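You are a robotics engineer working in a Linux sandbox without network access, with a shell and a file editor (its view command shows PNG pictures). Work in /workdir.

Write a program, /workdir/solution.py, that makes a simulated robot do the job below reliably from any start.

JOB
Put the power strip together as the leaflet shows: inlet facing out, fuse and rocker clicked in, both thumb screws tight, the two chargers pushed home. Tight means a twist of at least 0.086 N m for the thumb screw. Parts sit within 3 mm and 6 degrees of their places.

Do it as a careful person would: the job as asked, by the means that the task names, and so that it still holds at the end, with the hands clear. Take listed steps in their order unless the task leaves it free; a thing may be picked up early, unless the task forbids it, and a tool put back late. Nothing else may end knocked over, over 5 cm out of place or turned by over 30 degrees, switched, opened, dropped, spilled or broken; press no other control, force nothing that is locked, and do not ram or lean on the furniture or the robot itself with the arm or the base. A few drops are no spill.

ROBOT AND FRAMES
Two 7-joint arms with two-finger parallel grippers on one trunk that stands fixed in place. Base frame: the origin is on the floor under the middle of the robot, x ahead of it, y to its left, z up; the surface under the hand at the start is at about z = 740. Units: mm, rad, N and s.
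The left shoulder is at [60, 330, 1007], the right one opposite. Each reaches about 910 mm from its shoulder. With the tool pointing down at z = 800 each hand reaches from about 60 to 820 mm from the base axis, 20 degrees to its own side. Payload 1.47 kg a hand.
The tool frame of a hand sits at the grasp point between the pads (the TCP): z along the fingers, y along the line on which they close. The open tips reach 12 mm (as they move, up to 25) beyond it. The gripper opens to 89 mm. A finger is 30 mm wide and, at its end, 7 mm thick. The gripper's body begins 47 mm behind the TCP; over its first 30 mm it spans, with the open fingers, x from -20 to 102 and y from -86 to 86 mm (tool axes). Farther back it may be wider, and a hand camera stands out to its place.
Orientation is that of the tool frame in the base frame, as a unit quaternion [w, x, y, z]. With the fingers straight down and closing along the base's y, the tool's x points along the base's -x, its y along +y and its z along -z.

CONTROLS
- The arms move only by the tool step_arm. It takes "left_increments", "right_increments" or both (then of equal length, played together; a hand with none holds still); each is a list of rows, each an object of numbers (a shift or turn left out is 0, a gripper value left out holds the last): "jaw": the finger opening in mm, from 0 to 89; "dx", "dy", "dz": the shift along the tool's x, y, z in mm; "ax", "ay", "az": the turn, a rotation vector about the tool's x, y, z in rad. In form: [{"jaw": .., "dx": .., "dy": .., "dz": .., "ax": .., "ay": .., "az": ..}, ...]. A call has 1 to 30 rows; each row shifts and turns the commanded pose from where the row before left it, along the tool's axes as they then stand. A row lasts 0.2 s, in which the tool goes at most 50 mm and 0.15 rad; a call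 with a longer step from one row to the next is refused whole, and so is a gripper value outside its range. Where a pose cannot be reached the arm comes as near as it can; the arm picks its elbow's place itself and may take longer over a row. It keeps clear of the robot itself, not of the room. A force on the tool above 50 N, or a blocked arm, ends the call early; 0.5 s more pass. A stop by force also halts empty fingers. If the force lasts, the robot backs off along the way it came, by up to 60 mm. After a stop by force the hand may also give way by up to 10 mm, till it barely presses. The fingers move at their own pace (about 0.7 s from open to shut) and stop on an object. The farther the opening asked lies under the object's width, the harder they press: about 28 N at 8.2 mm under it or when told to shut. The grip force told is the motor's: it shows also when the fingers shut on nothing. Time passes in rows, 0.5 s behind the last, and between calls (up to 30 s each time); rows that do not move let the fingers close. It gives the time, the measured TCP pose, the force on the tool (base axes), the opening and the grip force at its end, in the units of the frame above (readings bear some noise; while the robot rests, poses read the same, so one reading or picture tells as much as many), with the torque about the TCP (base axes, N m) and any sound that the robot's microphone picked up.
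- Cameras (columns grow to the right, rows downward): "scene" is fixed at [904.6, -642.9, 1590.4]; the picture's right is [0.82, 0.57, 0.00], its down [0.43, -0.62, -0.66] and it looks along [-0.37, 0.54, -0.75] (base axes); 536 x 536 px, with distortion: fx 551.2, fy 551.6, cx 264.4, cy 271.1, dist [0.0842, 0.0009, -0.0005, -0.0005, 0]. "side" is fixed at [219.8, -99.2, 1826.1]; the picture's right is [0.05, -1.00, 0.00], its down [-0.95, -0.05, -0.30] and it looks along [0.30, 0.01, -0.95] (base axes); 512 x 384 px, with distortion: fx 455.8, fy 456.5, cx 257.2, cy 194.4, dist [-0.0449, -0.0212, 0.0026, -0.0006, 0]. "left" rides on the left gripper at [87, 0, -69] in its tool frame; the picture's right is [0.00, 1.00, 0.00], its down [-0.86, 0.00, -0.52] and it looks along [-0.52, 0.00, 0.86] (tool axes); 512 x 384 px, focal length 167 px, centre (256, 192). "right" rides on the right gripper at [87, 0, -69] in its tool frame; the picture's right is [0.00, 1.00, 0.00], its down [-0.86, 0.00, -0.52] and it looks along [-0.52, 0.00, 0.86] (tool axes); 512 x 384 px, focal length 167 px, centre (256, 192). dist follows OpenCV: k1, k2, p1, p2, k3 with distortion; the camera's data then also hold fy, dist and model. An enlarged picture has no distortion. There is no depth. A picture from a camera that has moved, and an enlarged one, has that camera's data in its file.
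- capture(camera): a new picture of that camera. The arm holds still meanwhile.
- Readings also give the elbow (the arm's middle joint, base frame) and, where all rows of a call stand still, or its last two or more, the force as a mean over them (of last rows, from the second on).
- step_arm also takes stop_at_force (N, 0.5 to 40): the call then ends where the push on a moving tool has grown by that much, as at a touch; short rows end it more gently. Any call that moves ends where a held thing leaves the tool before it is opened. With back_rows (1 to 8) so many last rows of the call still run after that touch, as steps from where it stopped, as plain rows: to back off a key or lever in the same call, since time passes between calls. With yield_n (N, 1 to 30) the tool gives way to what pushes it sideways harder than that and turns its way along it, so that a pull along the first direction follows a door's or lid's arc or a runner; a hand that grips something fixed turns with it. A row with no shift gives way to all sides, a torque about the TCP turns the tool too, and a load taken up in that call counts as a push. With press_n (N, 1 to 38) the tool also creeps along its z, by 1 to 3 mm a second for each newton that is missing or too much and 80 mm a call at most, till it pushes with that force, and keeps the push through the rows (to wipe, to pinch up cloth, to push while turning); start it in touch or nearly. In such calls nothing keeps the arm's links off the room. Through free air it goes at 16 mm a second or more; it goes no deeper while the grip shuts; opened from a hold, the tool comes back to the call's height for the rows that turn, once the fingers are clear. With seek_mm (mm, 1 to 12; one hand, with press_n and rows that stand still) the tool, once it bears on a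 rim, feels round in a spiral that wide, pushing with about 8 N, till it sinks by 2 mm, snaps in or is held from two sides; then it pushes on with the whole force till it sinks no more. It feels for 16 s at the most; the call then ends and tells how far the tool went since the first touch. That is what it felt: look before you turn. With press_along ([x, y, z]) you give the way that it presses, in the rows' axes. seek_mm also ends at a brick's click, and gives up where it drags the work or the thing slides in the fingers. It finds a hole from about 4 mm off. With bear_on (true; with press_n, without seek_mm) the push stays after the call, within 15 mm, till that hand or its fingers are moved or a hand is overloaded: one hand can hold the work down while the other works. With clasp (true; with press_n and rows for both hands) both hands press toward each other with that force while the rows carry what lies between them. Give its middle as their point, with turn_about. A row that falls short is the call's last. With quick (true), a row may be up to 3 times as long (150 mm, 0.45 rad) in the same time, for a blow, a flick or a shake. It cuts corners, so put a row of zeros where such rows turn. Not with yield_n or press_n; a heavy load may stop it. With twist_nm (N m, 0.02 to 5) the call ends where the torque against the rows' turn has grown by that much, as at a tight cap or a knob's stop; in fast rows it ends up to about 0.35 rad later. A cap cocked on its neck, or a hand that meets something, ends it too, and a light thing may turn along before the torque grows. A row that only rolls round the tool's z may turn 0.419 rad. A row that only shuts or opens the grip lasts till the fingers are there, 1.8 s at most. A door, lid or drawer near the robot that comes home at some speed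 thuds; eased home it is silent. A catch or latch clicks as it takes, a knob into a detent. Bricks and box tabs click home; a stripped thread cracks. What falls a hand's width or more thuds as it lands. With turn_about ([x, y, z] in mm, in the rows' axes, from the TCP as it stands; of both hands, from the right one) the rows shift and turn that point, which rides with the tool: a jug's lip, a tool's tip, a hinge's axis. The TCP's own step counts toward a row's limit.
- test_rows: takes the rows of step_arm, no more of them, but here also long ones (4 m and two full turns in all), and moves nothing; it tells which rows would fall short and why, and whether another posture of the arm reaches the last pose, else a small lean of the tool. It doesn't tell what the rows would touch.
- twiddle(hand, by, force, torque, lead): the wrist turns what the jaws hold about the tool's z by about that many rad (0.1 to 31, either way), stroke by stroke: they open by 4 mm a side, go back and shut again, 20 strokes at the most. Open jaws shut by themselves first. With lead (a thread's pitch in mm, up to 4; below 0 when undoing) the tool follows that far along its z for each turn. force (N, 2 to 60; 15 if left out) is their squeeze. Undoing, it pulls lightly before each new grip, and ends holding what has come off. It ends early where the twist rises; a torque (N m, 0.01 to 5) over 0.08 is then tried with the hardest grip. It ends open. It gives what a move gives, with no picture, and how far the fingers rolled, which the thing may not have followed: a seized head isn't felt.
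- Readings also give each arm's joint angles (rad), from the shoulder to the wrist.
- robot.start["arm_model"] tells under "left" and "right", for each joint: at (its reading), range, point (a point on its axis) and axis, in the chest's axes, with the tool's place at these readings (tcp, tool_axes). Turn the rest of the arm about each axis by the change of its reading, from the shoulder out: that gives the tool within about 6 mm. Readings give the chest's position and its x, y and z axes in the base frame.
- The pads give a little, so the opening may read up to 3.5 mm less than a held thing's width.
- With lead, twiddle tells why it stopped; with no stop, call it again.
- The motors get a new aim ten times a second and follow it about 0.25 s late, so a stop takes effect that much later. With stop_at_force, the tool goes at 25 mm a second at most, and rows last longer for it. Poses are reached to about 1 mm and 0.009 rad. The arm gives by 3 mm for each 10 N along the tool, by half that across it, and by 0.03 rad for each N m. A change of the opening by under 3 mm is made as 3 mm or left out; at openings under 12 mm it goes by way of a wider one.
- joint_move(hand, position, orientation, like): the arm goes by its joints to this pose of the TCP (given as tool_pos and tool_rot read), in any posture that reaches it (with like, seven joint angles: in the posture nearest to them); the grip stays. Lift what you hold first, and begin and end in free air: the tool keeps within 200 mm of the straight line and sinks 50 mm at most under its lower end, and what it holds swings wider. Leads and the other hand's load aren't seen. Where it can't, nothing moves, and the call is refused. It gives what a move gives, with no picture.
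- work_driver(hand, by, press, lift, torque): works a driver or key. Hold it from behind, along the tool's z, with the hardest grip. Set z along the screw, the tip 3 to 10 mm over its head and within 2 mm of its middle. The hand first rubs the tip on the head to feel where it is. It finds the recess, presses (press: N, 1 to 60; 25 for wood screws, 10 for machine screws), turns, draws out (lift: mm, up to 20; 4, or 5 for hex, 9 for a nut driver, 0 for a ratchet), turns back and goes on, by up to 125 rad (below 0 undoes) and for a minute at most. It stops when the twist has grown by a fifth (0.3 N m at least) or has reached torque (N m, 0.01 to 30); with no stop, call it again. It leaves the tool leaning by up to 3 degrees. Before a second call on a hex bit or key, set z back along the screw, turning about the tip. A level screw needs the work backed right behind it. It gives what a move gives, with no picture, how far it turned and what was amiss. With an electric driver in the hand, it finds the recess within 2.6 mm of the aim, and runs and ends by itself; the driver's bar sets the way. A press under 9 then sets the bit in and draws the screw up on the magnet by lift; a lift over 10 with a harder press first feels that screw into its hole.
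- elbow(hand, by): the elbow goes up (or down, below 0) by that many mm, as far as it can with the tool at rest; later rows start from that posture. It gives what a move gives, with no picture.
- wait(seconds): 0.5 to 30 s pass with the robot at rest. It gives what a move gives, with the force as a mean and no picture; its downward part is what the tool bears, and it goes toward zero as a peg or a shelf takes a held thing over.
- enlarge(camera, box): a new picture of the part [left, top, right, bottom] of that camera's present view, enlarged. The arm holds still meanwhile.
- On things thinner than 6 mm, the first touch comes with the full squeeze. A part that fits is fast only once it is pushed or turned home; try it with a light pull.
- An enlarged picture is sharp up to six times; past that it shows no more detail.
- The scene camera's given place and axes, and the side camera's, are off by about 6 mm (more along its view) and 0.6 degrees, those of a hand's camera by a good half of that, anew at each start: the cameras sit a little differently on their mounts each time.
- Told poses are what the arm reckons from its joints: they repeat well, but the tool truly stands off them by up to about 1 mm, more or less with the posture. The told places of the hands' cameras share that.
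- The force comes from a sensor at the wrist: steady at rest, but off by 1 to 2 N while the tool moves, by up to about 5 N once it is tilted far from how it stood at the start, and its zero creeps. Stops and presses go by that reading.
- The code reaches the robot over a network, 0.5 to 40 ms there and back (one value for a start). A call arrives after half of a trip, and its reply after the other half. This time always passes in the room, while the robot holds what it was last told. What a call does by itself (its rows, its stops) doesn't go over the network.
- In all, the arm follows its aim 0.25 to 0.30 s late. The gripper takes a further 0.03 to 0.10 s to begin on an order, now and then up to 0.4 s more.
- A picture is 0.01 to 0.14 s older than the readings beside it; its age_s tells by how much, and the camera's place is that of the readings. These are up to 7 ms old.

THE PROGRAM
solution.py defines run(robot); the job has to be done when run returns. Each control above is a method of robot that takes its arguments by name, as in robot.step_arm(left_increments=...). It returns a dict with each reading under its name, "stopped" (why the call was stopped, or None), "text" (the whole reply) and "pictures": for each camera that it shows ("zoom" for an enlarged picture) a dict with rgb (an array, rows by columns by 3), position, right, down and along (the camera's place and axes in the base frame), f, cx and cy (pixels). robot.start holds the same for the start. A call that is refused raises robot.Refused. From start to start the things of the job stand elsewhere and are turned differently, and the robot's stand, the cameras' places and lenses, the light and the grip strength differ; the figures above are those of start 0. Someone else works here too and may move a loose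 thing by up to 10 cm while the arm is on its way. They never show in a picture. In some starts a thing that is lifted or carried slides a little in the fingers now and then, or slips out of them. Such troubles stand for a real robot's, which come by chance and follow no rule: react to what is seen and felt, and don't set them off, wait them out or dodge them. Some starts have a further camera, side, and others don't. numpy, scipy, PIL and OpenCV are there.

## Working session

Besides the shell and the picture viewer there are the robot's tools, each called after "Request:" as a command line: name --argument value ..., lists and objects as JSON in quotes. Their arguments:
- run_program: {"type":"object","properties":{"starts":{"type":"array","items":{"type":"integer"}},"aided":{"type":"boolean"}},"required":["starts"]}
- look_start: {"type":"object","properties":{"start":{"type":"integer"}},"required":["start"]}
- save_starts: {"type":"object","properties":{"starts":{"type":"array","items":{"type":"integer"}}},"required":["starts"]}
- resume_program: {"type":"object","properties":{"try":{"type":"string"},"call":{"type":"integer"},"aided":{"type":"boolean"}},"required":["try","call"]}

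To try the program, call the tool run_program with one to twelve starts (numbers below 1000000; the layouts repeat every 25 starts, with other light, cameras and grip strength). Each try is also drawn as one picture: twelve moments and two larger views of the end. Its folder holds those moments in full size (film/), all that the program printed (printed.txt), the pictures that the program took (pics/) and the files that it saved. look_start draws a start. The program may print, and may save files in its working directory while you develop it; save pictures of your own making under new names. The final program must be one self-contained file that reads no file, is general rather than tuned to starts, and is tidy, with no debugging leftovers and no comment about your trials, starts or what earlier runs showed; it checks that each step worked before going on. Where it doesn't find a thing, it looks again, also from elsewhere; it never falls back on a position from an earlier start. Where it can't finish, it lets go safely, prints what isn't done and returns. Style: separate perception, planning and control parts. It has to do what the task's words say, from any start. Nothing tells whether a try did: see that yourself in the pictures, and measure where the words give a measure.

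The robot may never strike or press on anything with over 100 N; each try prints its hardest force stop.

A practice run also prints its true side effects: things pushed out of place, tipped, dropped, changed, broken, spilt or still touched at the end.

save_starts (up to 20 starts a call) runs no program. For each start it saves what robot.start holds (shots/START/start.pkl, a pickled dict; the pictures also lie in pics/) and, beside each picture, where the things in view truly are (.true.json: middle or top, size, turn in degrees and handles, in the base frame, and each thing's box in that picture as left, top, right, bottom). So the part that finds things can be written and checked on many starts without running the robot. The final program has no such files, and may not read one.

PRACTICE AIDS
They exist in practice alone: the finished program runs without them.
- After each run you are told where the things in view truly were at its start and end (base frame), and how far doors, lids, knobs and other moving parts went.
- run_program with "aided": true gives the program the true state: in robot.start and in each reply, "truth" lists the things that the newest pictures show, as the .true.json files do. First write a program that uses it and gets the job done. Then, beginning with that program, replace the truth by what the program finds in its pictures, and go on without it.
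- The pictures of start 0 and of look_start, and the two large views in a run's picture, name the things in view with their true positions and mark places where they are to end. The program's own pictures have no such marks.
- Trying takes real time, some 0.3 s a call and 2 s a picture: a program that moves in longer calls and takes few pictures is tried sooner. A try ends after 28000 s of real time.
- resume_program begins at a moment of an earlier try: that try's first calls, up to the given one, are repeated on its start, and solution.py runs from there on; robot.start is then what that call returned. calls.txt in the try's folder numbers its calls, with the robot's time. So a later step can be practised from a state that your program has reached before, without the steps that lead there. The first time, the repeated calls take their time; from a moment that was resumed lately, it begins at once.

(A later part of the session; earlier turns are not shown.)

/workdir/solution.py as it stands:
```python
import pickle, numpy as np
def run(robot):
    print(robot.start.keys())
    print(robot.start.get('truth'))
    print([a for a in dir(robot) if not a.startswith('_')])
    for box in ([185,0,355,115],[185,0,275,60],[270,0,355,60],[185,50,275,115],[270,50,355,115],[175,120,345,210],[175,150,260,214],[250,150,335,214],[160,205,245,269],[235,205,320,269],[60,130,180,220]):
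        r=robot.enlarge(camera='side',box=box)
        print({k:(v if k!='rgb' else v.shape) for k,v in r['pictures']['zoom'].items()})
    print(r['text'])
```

View /workdir/v/side0.png

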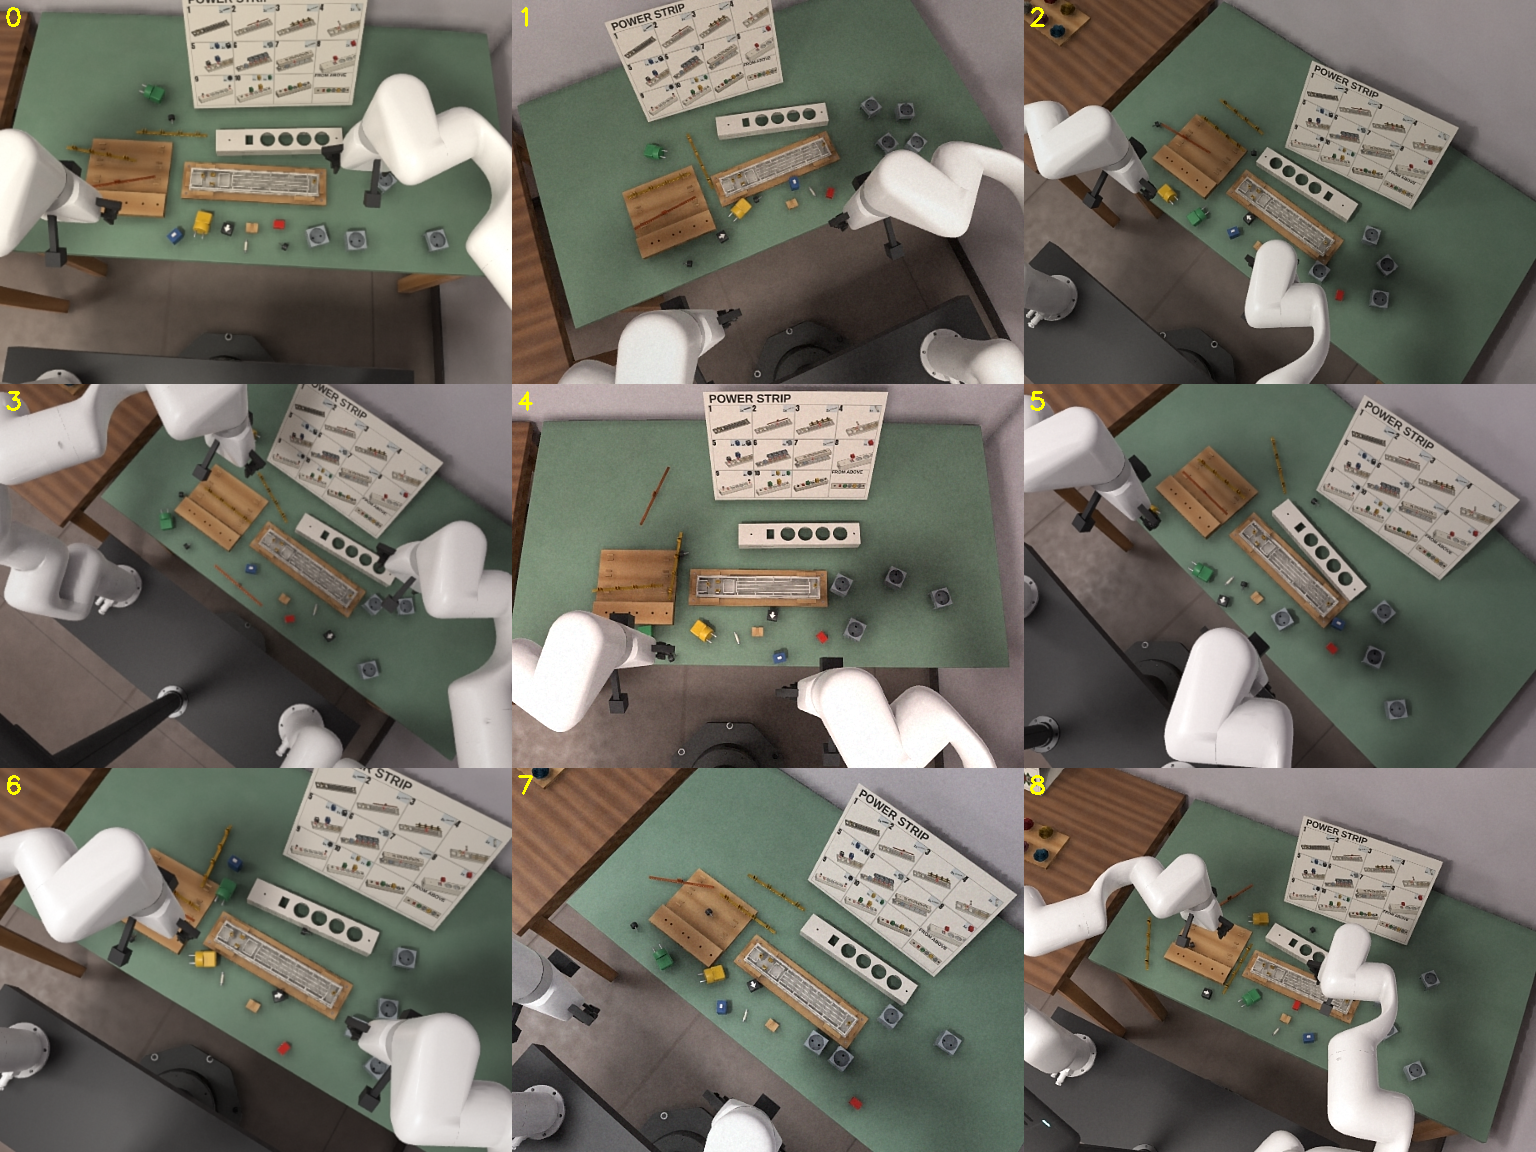

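```bash
cd /workdir; ls -R runs/003_start0; head -c 6000 runs/003_start0/printed.txt | cut -c1-1500; cat runs/003_start0/calls.txt
cat > mont.py <<'E'
import sys,cv2,numpy as np
# mont.py out cols scale files...
out,cols,sc=sys.argv[1],int(sys.argv[2]),float(sys.argv[3])
ims=[cv2.imread(f) for f in sys.argv[4:]]
h=max(i.shape[0] for i in ims);w=max(i.shape[1] for i in ims)
L=[]
for f,i in zip(sys.argv[4:],ims):
    c=np.zeros((h,w,3),np.uint8);c[:i.shape[0],:i.shape[1]]=i
    c=cv2.resize(c,None,fx=sc,fy=sc,interpolation=cv2.INTER_CUBIC if sc>1 else cv2.INTER_AREA)
    cv2.putText(c,f.split('/')[-1][:-4],(3,12),0,0.4,(0,255,255),1)
    L.append(c)
while len(L)%cols:L.append(np.zeros_like(L[0]))
cv2.imwrite(out,np.vstack([np.hstack(L[i:i+cols]) for i in range(0,len(L),cols)]))
E
python mont.py v/a.png 2 1.5 $(ls runs/003_start0/pics/*zoom*.png | sed -n 2,5p);python mont.py v/b.png 2 1.5 $(ls runs/003_start0/pics/*zoom*.png | sed -n 7,10p)
```

```text
runs/003_start0:
calls.txt
film
film.png
pics
printed.txt
solution.py

runs/003_start0/film:
00_0s.png
01_0s.png
02_0s.png
03_0s.png
04_0s.png
05_0s.png
06_0s.png
07_0s.png
08_0s.png
09_0s.png
10_0s.png
11_0s.png

runs/003_start0/pics:
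000_left.json
000_left.png
000_right.json
000_right.png
000_scene.json
000_scene.png
000_side.json
000_side.png
001_zoom.json
001_zoom.png
002_zoom.json
002_zoom.png
003_zoom.json
003_zoom.png
004_zoom.json
004_zoom.png
005_zoom.json
005_zoom.png
006_zoom.json
006_zoom.png
007_zoom.json
007_zoom.png
008_zoom.json
008_zoom.png
009_zoom.json
009_zoom.png
010_zoom.json
010_zoom.png
011_zoom.json
011_zoom.png
dict_keys(['stopped', 'text', 'time_s', 'left_tool_pos', 'left_tool_rot', 'left_contact_force', 'left_ft_torque', 'left_grip_width', 'left_finger_force', 'left_joint angles', 'left_elbow', 'right_tool_pos', 'right_tool_rot', 'right_contact_force', 'right_ft_torque', 'right_grip_width', 'right_finger_force', 'right_joint angles', 'right_elbow', 'chest position', 'chest axes', 'truth', 'pictures', 'arm_model'])
[{'name': 'copper earth bar', 'centre': [568.0, 260.0, 757.0], 'size': [186.0, 6.0, 19.0], 'yaw': -77.0, 'tilt': 0, 'foot_top_z': [748.0, 767.0]}, {'name': 'brass contact rail', 'centre': [642.0, 316.0, 758.0], 'size': [186.0, 7.0, 20.0], 'yaw': 81.0, 'tilt': 0, 'foot_top_z': [748.0, 768.0]}, {'name': 'brass contact rail', 'centre': [711.0, 143.0, 750.0], 'size': [186.0, 7.0, 20.0], 'yaw': 90.0, 'tilt': 0, 'foot_top_z': [740.0, 760.0]}, {'name': 'mains inlet', 'centre': [462.0, -21.0, 752.0], 'size': [24.0, 26.0, 25.0], 'yaw': -15.0, 'tilt': 0, 'foot_top_z': [740.0, 765.0]}, {'name': 'switch block', 'centre': [437.0, 102.0, 759.0], 'size': [22.0, 30.0, 38.0], 'yaw': -133.0, 'tilt': 0, 'foot_top_z': [740.0, 778.0]}, {'name': 'socket cup', 'centre': [448.0, -328.0, 758.0], 'size': [42.0, 44.0, 36.0], 'yaw': -173.0, 'tilt': 0, 'foot_top_z': [740.0, 776.0]}, {'name': 'socket cup', 'centre': [453.0, -236.0, 758.0], 'size': [42.0, 44.0, 36.0], 'yaw': -161.0, 'tilt': 0, 'foot_top_z':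 [740.0, 776.0]}, {'name': 'socket cup', 'centre': [459.0, -522.0, 758.0], 'size': [42.0, 44.0, 36.0], 'yaw': -75.0, 'tilt': 0, 'foot_top_z': [740.0, 776.0]}, {'name': 'socket cup', 'centre': [604.0, -400.0, 758.0], 'size': [42.0, 44.0, 36.0], 'yaw': -47.0, 'tilt': 0, 'foot_top_z': [740.0, 776.0]}, {'name': 'strip cover', 'centre': [697.0, -137.0, 756.0], 'size': [320.0, 58.0, 33.0], 'yaw': -86.0, 'tilt': 0, 'foot_top_z': [740.0, 773.0]}, {'name': 'cartridge fuse', 'centre': [426.0, -68.0, 743.0], 'size'
['Refused', 'start']
{'position': array([ 219.8,  -99.2, 1826.1]), 'right': array([ 0.0474, -0.9989,  0.    ]), 'down': array([-0.9538, -0.0453, -0.2971]), 'along': array([ 0.2967,  0.0141, -0.9549]), 'f': 1353.8, 'cx': 217.0, 'cy': 600.2, 'age_s': 0.065, 'rgb': (384, 512, 3)}
{'position': array([ 219.8,  -99.2, 1826.1]), 'right': array([ 0.0474, -0.9989,  0.    ]), 'down': array([-0.9538, -0.0453, -0.2971]), 'along': array([ 0.2967,  0.0141, -0.9549]), 'f': 2561.2, 'cx': 410.6, 'cy': 1124.3, 'age_s': 0.085, 'rgb': (384, 512, 3)}
{'position': array([ 219.8,  -99.2, 1826.1]), 'right': array([ 0.0474, -0.9989,  0.    ]), 'down': array([-0.9538, -0.0453, -0.2971]), 'along': array([ 0.2967,  0.0141, -0.9549]), 'f': 2701.0, 'cx': -76.4, 'cy': 1176.5, 'age_s': 0.095, 'rgb': (384, 512, 3)}
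{'position': array([ 219.8,  -99.2, 1826.1]), 'right': array([ 0.0474, -0.9989,  0.    ]), 'down': array([-0.9538, -0.0453, -0.2971]), 'along': array([ 0.2967,  0.0141, -0.9549]), 'f': 2573.0, 'cx': 410.6, 'cy': 826.8, 'age_s': 0.115, 'rgb': (384, 512, 3)}
{'position': array([ 219.8,  -99.2, 1826.1]), 'right': array([ 0.0474, -0.9989,  0.    ]), 'down': array([-0.9538, -0.0453, -0.2971]), 'along': array([ 0.2967,  0.0141, -0.9549]), 'f': 2644.2, 'cx': -67.8, 'cy': 845.1, 'age_s': 0.068, 'rgb': (384, 512, 3)}
{'position': array([ 219.8,  -99.2, 1826.1]), 'right': array([ 0.0474, -0.9989,  0.    ]), 'down': array([-0.9538, -0.0453, -0.2971]), 'along': array([ 0.2967,  0.0141, -0.9549]), 'f': 1367.8, 'cx': 247.3, 'cy': 280.6, 'age_s': 0.088, 'rgb': (384, 512, 3)}
{'position': array([ 219.8,  -99.2, 1826.1]), 'right': array([ 0.0474, -0.9989,  0.    ]), 'down': array([-0.9538, -0.0453, -0.2971]), 'along': array([ 0.2967,  0.0141, -0.9549]), 'f': 2734.7, 'cx': 494.6, 'cy': 266.7, 'age_s': 0.118, 'rgb': (384, 512, 3)}
{'position': array([ 219.8,  -99.2, 1826.1]), 'right': array([ 0.0474, -0.9989,  0.    ]), 'down': array([-0.9538, -0.0453, -0.2971]), 'along': array([ 0.2967,  0.0141, -0.9549]), 'f': 2734.7, 'cx': 43.7, 'cy': 266.7, 'age_s': 0.128, 'rgb': (384, 512, 3)}
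{'position': array([ 219.8,  -99.2, 1826.1]), 'right': array([ 0.0474, -0.9989,  0.    ]), 'down': array([-0.9538, -0.0453, -0.2971]), 'along': array([ 0.2967,  0.0141, -0.9549]), 'f': 2731.1, 'cx': 584.4, 'cy': -63.1, 'age_s': 0.081, 'rgb': (384, 512, 3)}
{'position': array([ 219.8,  -99.2, 1826.1]), 'right': array([ 0.0474, -0.9989,  0.    ]), 'down': array([-0.9538, -0.0453, -0.2971]), 'along': array([ 0.2967,  0.0141, -0.9549]), 'f': 2738.3, 'cx': 133.7, 'cy': -63.9, 'age_s': 0.101, 'rgb': (384, 512, 3)}
{'position': array([ 219.8,  -99.2, 1826.1]), 'right': array([ 0.0474, -0.9989,  0.    ]), 'down': array([-0.9538, -0.0453, -0.2971]), 'along': array([ 0.2967,  0.0141, -0.9549]), 'f': 1913.8, 'cx': 836.5, 'cy': 275.3, 'age_s': 0.121, 'rgb': (384, 512, 3)}
4.20 times; it has an f, cx and cy of its own
1 0.1 s enlarge
2 0.1 s enlarge
3 0.1 s enlarge
4 0.1 s enlarge
5 0.1 s enlarge
6 0.2 s enlarge
7 0.2 s enlarge
8 0.2 s enlarge
9 0.2 s enlarge
10 0.2 s enlarge
11 0.3 s enlarge
```

View /workdir/v/a.png

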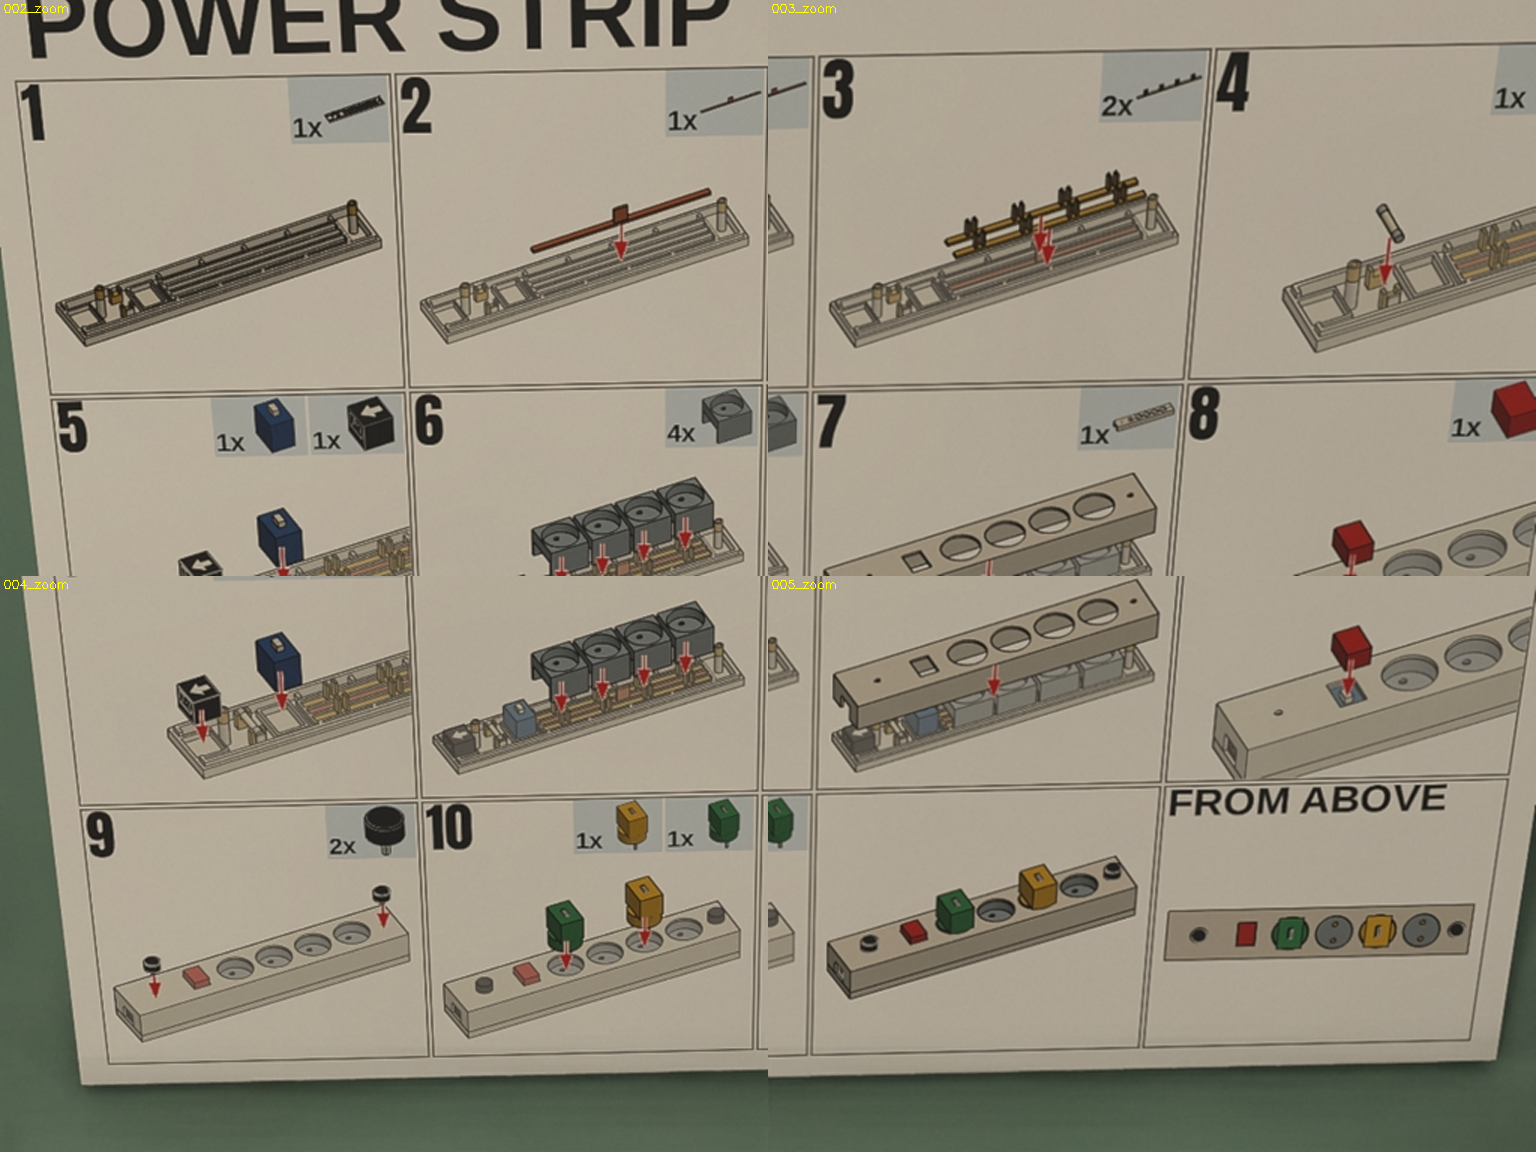

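View /workdir/v/b.png

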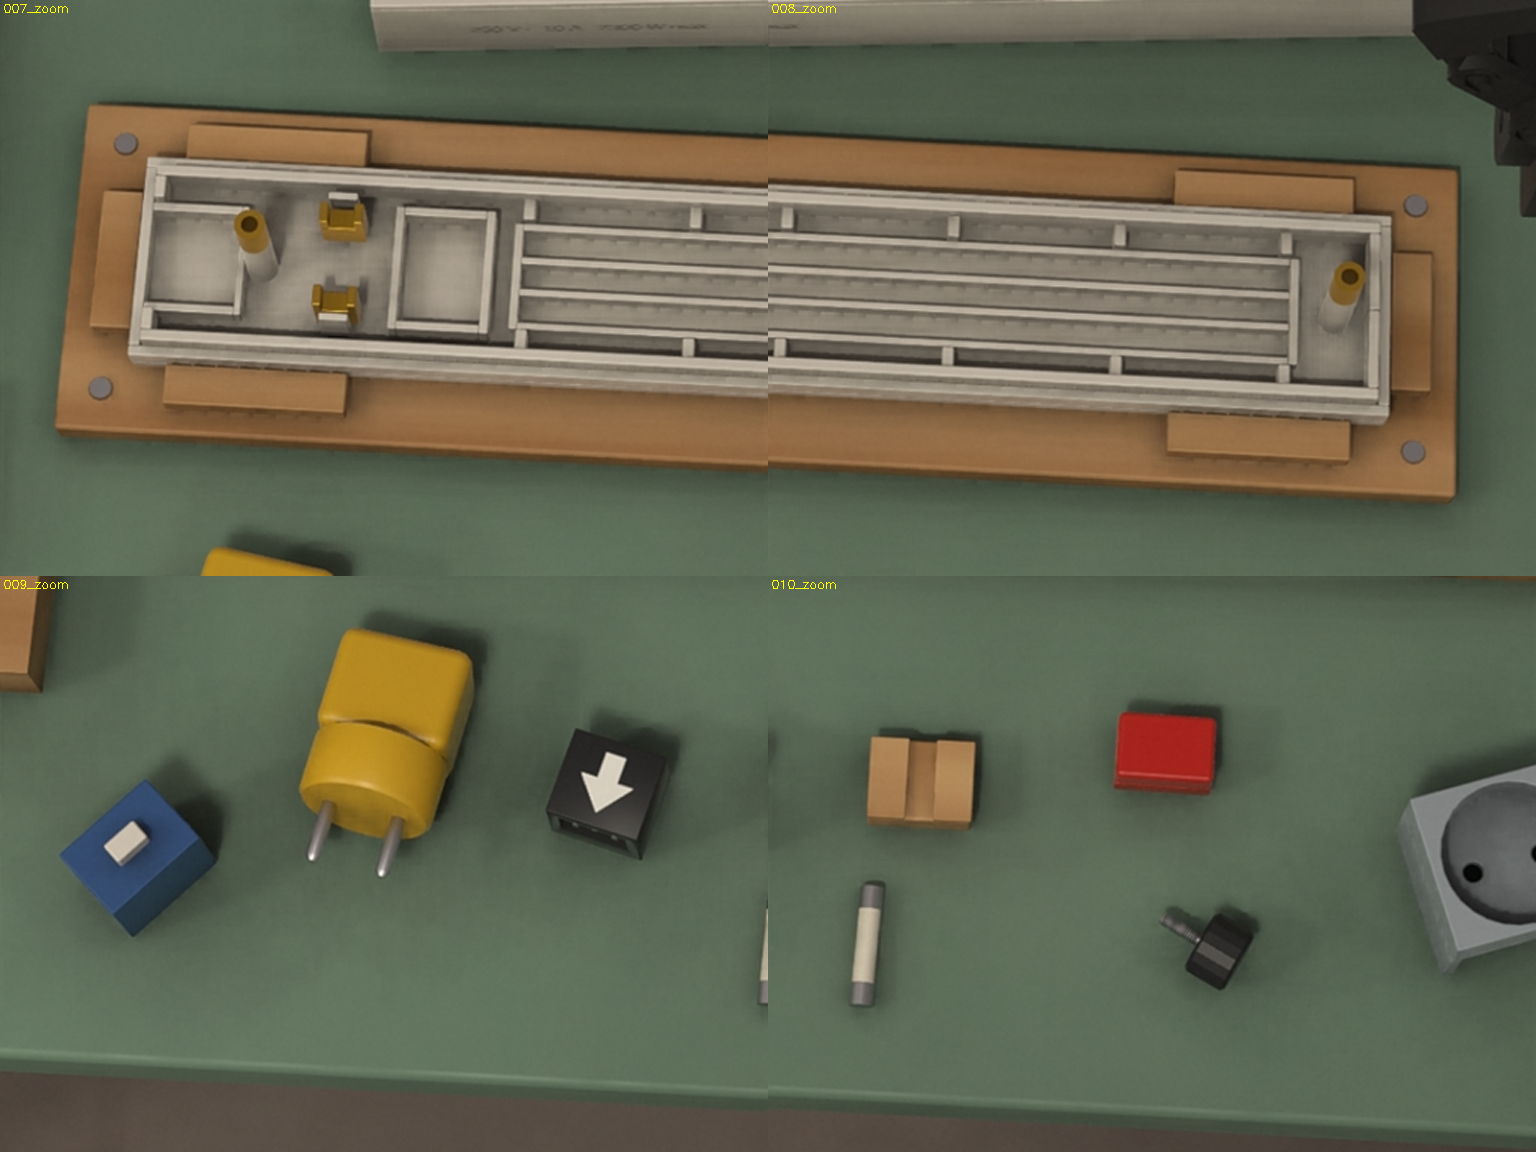

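```bash
cd /workdir; python mont.py v/a.png 2 1.5 runs/003_start0/pics/011_zoom.png runs/003_start0/pics/006_zoom.png; python - <<'E'
import re,collections
L=open('/workdir/summ.txt').read().split('==')[1:]
import numpy as np
d=collections.defaultdict(list)
for b in L:
    ls=b.strip().split('\n'); s=int(ls[0].split()[0])
    if len(ls)!=17: print(s,len(ls)-1)
    for l in ls[1:]:
        m=re.match(r'\s*(.*?) (\[.*?\]) (\[.*?\]) (\S+) (\S+) (\[.*\])',l)
        d[m[1]].append((s,*eval(m[2]),int(m[4]),int(m[5]),*eval(m[3])))
for k,v in d.items():
    v=np.array(v);print(k,len(v),'x',v[:,1].min(),v[:,1].max(),'y',v[:,2].min(),v[:,2].max(),'z',collections.Counter(v[:,3].tolist()),'tilt',collections.Counter(v[:,5].tolist()),set(map(tuple,v[:,6:].tolist())))
    if k in('strip cover','cartridge fuse'): print(v[:,[0,1,2,4]].tolist())
    if 'rail' in k or 'bar' in k: print([r[:6] for r in v.tolist() if r[5]!=0])
    print('   far', [r[:3] for r in v.tolist() if r[1]>820])
E
```

```text
brass contact rail 50 x 367 861 y 23 438 z Counter({758: 26, 750: 20, 755: 2, 756: 2}) tilt Counter({0: 46, 3: 2, 4: 2}) {(186, 7, 20)}
[[6, 699, 191, 755, -171, 3], [9, 812, 344, 756, 18, 4], [17, 492, 270, 756, -76, 4], [18, 736, 261, 755, -175, 3]]
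   far [[5, 837, 109], [7, 861, 234]]
cartridge fuse 25 x 350 581 y -242 93 z Counter({743: 23, 753: 2}) tilt Counter({0: 25}) {(6, 32, 6)}
[[0, 426, -68, -92], [1, 581, -198, -81], [2, 493, -93, -104], [3, 350, -171, -69], [4, 504, -78, -69], [5, 501, -44, -90], [6, 439, 16, -66], [7, 548, 88, -68], [8, 374, -171, -105], [9, 581, 6, -115], [10, 407, 93, -74], [11, 461, -71, -97], [12, 476, -220, -97], [13, 520, -30, -90], [14, 414, -53, -84], [15, 546, -95, -80], [16, 428, 10, -110], [17, 419, -162, -93], [18, 448, -151, -95], [19, 464, -208, -104], [20, 474, -80, -113], [21, 501, -82, -111], [22, 437, -242, -82], [23, 432, -119, -80], [24, 470, -80, -90]]
   far []
copper earth bar 25 x 272 894 y 17 455 z Counter({757: 15, 749: 5, 755: 2, 754: 1, 743: 1, 756: 1}) tilt Counter({0: 19, 4: 3, 5: 1, 3: 1, 96: 1}) {(186, 6, 19)}
[[7, 722, 455, 757, 117, 5], [8, 711, 158, 754, 152, 3], [12, 609, 280, 755, 91, 4], [16, 701, 327, 743, 90, 96], [22, 508, 330, 755, 94, 4], [23, 588, 275, 756, -86, 4]]
   far [[4, 894, 163]]
green charger 25 x 300 855 y -56 452 z Counter({758: 23, 763: 1, 766: 1}) tilt Counter({100: 21, 102: 2, 91: 1, 90: 1}) {(36, 36, 64)}
   far [[0, 821, 206], [1, 855, 166], [21, 826, 231]]
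mains inlet 25 x 311 807 y -285 355 z Counter({752: 25}) tilt Counter({0: 25}) {(24, 26, 25)}
   far []
red rocker 25 x 283 573 y -399 151 z Counter({748: 25}) tilt Counter({0: 25}) {(18, 26, 16)}
   far []
socket cup 100 x 299 835 y -624 -80 z Counter({758: 100}) tilt Counter({0: 100}) {(42, 44, 36)}
   far [[15, 835, -402], [23, 826, -464]]
strip cover 25 x 548 841 y -268 -21 z Counter({756: 25}) tilt Counter({0: 25}) {(320, 58, 33)}
[[0, 697, -137, -86], [1, 818, -175, -104], [2, 751, -23, 93], [3, 548, -140, -85], [4, 776, -236, -89], [5, 727, -153, -95], [6, 676, -95, -85], [7, 838, -48, -88], [8, 635, -177, -97], [9, 810, -28, -87], [10, 624, -45, 87], [11, 683, -145, -96], [12, 774, -268, -74], [13, 731, -84, -90], [14, 640, -137, -95], [15, 841, -21, 92], [16, 700, -107, -87], [17, 634, -194, -98], [18, 698, -97, -92], [19, 740, -152, -91], [20, 738, -259, -90], [21, 733, -76, -84], [22, 669, -130, -91], [23, 713, -204, -96], [24, 706, -101, -90]]
   far [[7, 838, -48], [15, 841, -21]]
switch block 25 x 331 748 y -328 350 z Counter({759: 25}) tilt Counter({0: 25}) {(22, 30, 38)}
   far []
thumb screw 50 x 277 825 y -247 469 z Counter({749: 43, 757: 6, 752: 1}) tilt Counter({90: 49, 180: 1}) {(18, 18, 24)}
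   far [[5, 825, -51], [9, 822, 165]]
yellow charger 25 x 389 703 y -121 475 z Counter({758: 24, 759: 1}) tilt Counter({100: 21, 91: 2, 90: 1, 102: 1}) {(36, 36, 64)}
   far []
```

View /workdir/v/a.png

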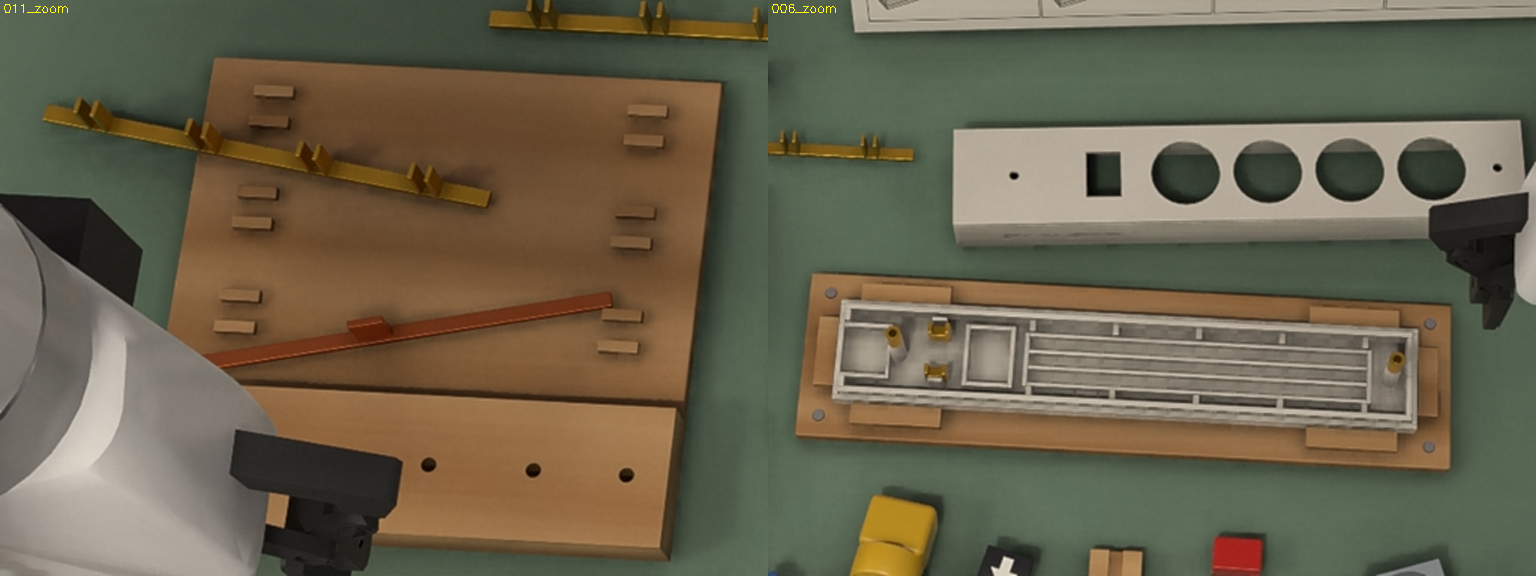

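View /workdir/v/side1.png

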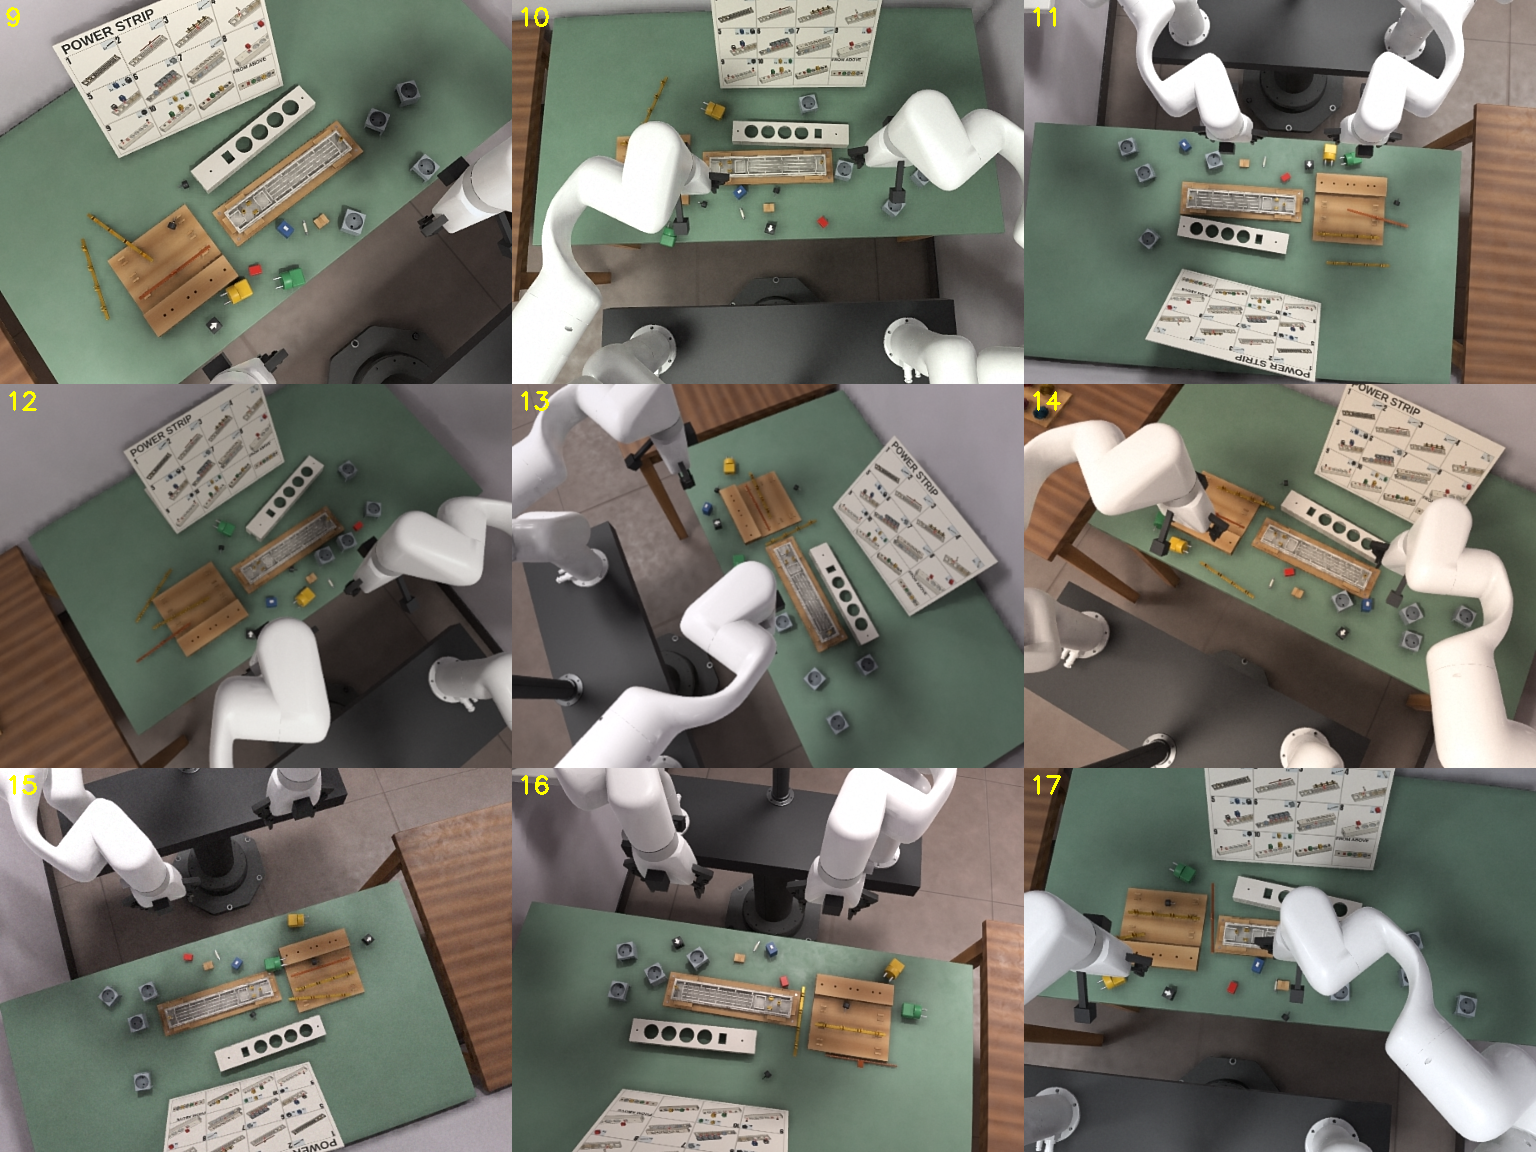

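View /workdir/v/side2.png

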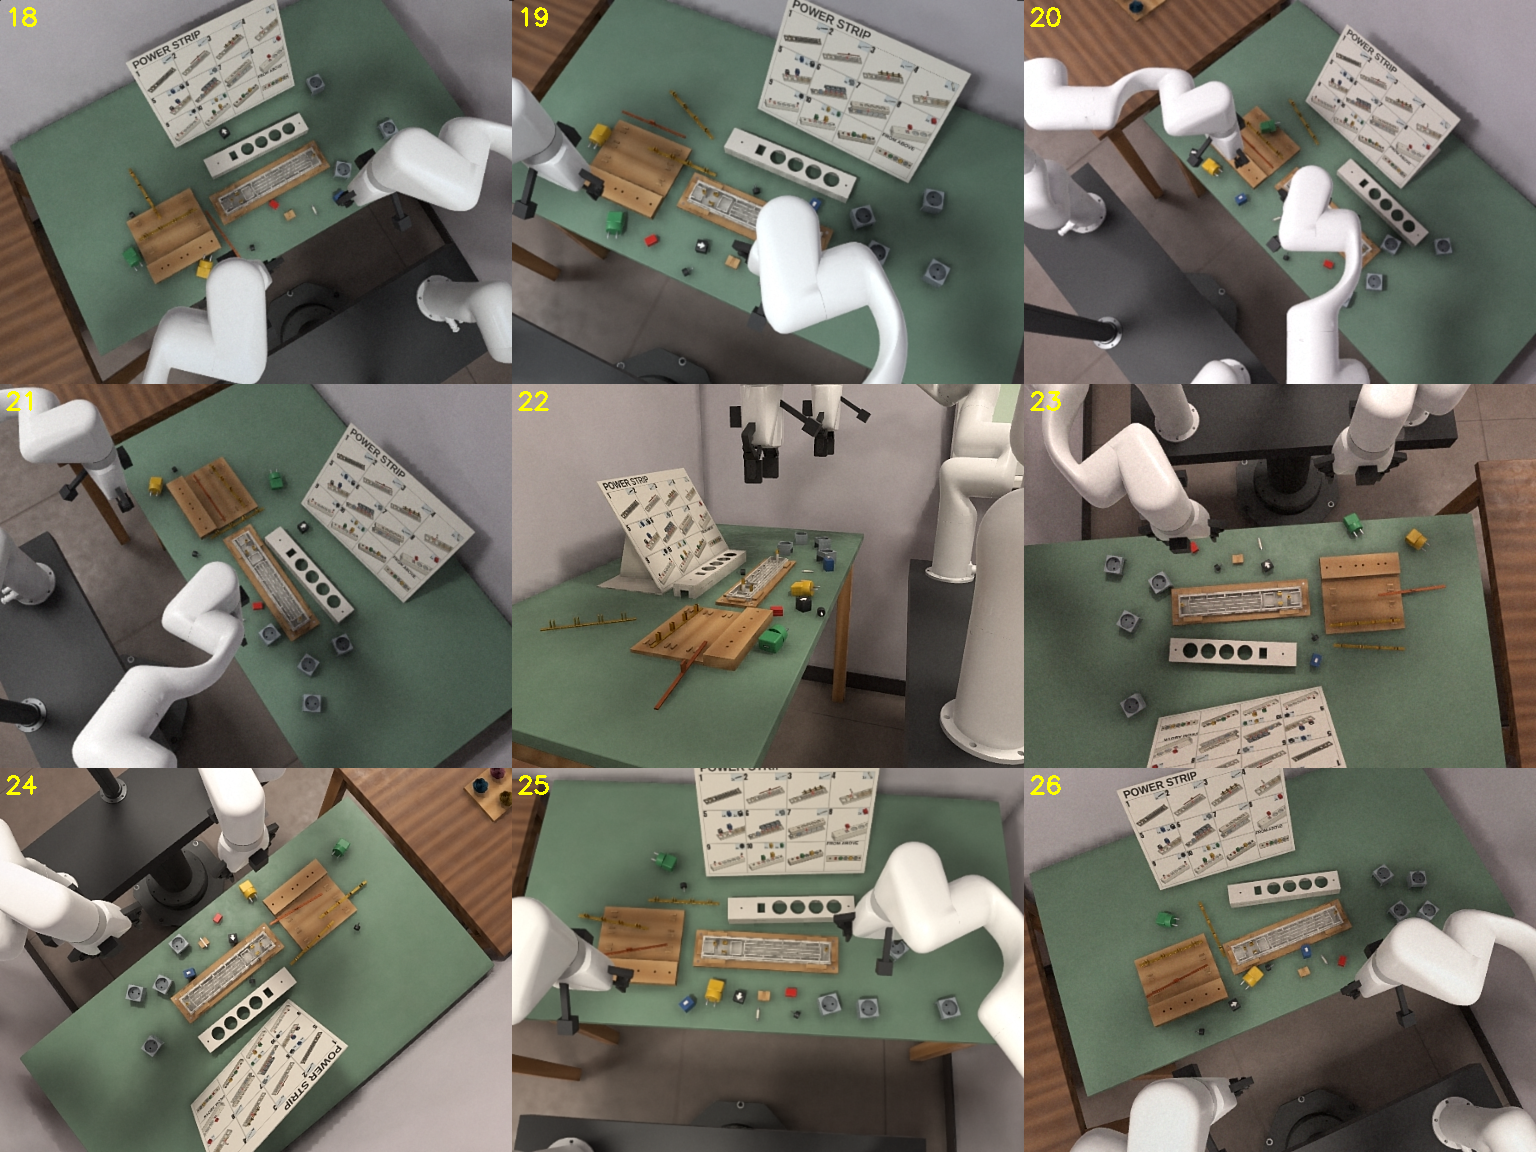

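```bash
cd /workdir; mkdir -p dev exp; cat > dev/mini.py <<'E'
import pickle, time, numpy as np
from scipy.spatial.transform import Rotation as Rot
np.set_printoptions(precision=2,suppress=True,linewidth=200)
def T_(R=None,p=(0,0,0)):
    T=np.eye(4); T[:3,3]=p
    if R is not None: T[:3,:3]=R
    return T
def rv(v): return Rot.from_rotvec(v).as_matrix()
def Rz(d): return rv([0,0,np.radians(d)])
def Ry(d): return rv([0,np.radians(d),0])
def Rx(d): return rv([np.radians(d),0,0])
def down(p,yaw=180,pitch=0):
    # tool x heading yaw; pitch>0 moves the fingers toward tool +x
    return T_(Rz(yaw)@np.diag([1.,-1,-1])@Ry(pitch),p)
class Mini:
    def __init__(s,robot):
        s.r=robot; s.last=robot.start; s.shots=[]
        s.cmd={h:s.pose(h) for h in('left','right')}
    def pose(s,h,r=None):
        r=r or s.last; q=r[h+'_tool_rot']
        return T_(Rot.from_quat([*q[1:],q[0]]).as_matrix(),r[h+'_tool_pos'])
    def rows(s,A,B,step=45,jaw=None,turn=.14):
        w=Rot.from_matrix(A[:3,:3].T@B[:3,:3]).as_rotvec(); d=B[:3,3]-A[:3,3]
        n=max(1,int(np.ceil(max(np.linalg.norm(d)/step,np.linalg.norm(w)/turn))))
        out=[];R=A[:3,:3]
        for i in range(n):
            t=R.T@d/n; row=dict(zip(('dx','dy','dz','ax','ay','az'),map(float,[*t,*(w/n)])))
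            if jaw is not None: row['jaw']=jaw
            out.append(row); R=R@rv(w/n)
        return out
    def step(s,h,rows,**k):
        t=time.time(); t0=s.last['time_s']
        s.last=s.r.step_arm(**{h+'_increments':rows},**k)
        s.dt=(round(time.time()-t,2),round(s.last['time_s']-t0,2))
        return s.last
    def move(s,h,B,jaw=None,step=45,frm='cmd',**k):
        s.step(h,s.rows(s.cmd[h] if frm=='cmd' else s.pose(h),B,step,jaw),**k); s.cmd[h]=B.copy()
        s.report(h,B)
        if s.last['stopped']: s.cmd[h]=s.pose(h)
    def report(s,h,B):
        P=s.pose(h)
        print(h,B[:3,3],'err',P[:3,3]-B[:3,3],np.degrees(Rot.from_matrix(P[:3,:3]@B[:3,:3].T).as_rotvec()),'q',np.array(s.last[h+'_joint angles']),'F',s.last[h+'_contact_force'],'w',s.last[h+'_grip_width'],s.dt,s.last['stopped'])
    def jmove(s,h,B,like=None):
        q=Rot.from_matrix(B[:3,:3]).as_quat(); t=time.time(); t0=s.last['time_s']
        k={} if like is None else dict(like=list(map(float,like)))
        try: s.last=s.r.joint_move(hand=h,position=list(map(float,B[:3,3])),orientation=[float(q[3]),*map(float,q[:3])],**k)
        except s.r.Refused as e: print('REFUSED',e); return False
        s.dt=(round(time.time()-t,2),round(s.last['time_s']-t0,2))
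        s.cmd[h]=B.copy(); s.report(h,B); return True
    def look(s,h,pt,zoom,tag=''):
        P=s.pose(h); l=P[:3,:3].T@(np.array(pt)-P[:3,3])-[87,0,-69]
        z=l@[-.517,0,.856]; u=256+167.4*l[1]/z; v=192+167.4*(l@[-.856,0,-.517])/z
        a,b=256/zoom,192/zoom; u=np.clip(u,a,512-a); v=np.clip(v,b,384-b); t=time.time()
        r=s.r.enlarge(camera=h,box=[float(u-a),float(v-b),float(u+a),float(v+b)])
        p=dict(r['pictures']['zoom']); p.update(tag=tag,hand=h,tool=P,jaw=s.last[h+'_grip_width'],q=s.last[h+'_joint angles'],other=s.pose('left' if h=='right' else 'right'),ojaw=s.last[('left' if h=='right' else 'right')+'_grip_width'])
        s.shots.append(p); print('  shot',len(s.shots)-1,tag,p['f'],round(time.time()-t,2)); return r
    def save(s): pickle.dump(s.shots,open('shots.pkl','wb'))
def viewpose(target,dist,yaw,pitch=0,off=15):
    # tool pose such that target lies 'off' degrees above the camera axis (toward the picture's top)
    T=down([0,0,0],yaw,pitch); a=np.radians(31.1-off)
    l=np.array([87,0,-69])+dist*np.array([-np.sin(a),0,np.cos(a)])
    T[:3,3]=np.array(target)-T[:3,:3]@l
    return T
E
cat > exp/e1.py <<'E'
def run(robot):
    import os; print(os.getcwd(), os.cpu_count())
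    m=Mini(robot)
    m.move('left',down([400,350,1000],200))
    print(m.last['text'], m.last.keys(), type(m.last['pictures']), m.last['pictures'].keys())
    h='right'
    m.move(h,down([560,-200,900],180))
    for i in range(3): m.move(h,down([560,-200,900],180))
    for i in range(4): m.move(h,down([560.3+.3*i,-200,900],180))
    print('from measured')
    for i in range(3): m.move(h,down([560,-200,900],180),frm='m')
    r=m.look(h,[560,-200,880],1,'f'); print(r['text'],r.keys(),{k:v for k,v in r['pictures']['zoom'].items() if k!='rgb'})
    r=robot.capture(camera=h); print(r['text'],r.keys())
    print(robot.test_rows(right_increments=[dict(dx=-100),dict(dx=-100),dict(dx=-100),dict(dx=300),dict(az=-2)]))
    for yaw in (150,90,45,0,-45,-90,-135,-90,0):
        m.move(h,down([560,-200,900],yaw))
    for x in (650,700,740,760,780,800): m.move(h,down([x,-200,880],0))
    print(m.last['text'])
    m.move(h,down([600,-200,880],0))
    m.move(h,down([600,100,880],0))
    m.move(h,down([300,0,880],0))
    m.move(h,down([300,-400,880],0))
    m.move(h,down([600,-600,880],0))
    m.jmove(h,down([560,-200,900],0))
    m.jmove(h,down([560,-200,900],0),like=[0.25,0,0,1.5,0,1.5,0])
    m.move(h,down([600,-100,880],0))
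    m.move(h,down([500,-100,880],0))
    m.move(h,down([500,-100,880],0,45))
    m.move(h,down([500,-100,880],90,45))
    m.move(h,down([500,-100,880],90,-45))
    m.jmove(h,down([560,-200,900],-120),like=[0.25,0,0,1.5,0,1.5,2])
    print(m.last['text'])
    m.save()
E
cat dev/mini.py exp/e1.py > solution.py
```

```text
(no output)
```

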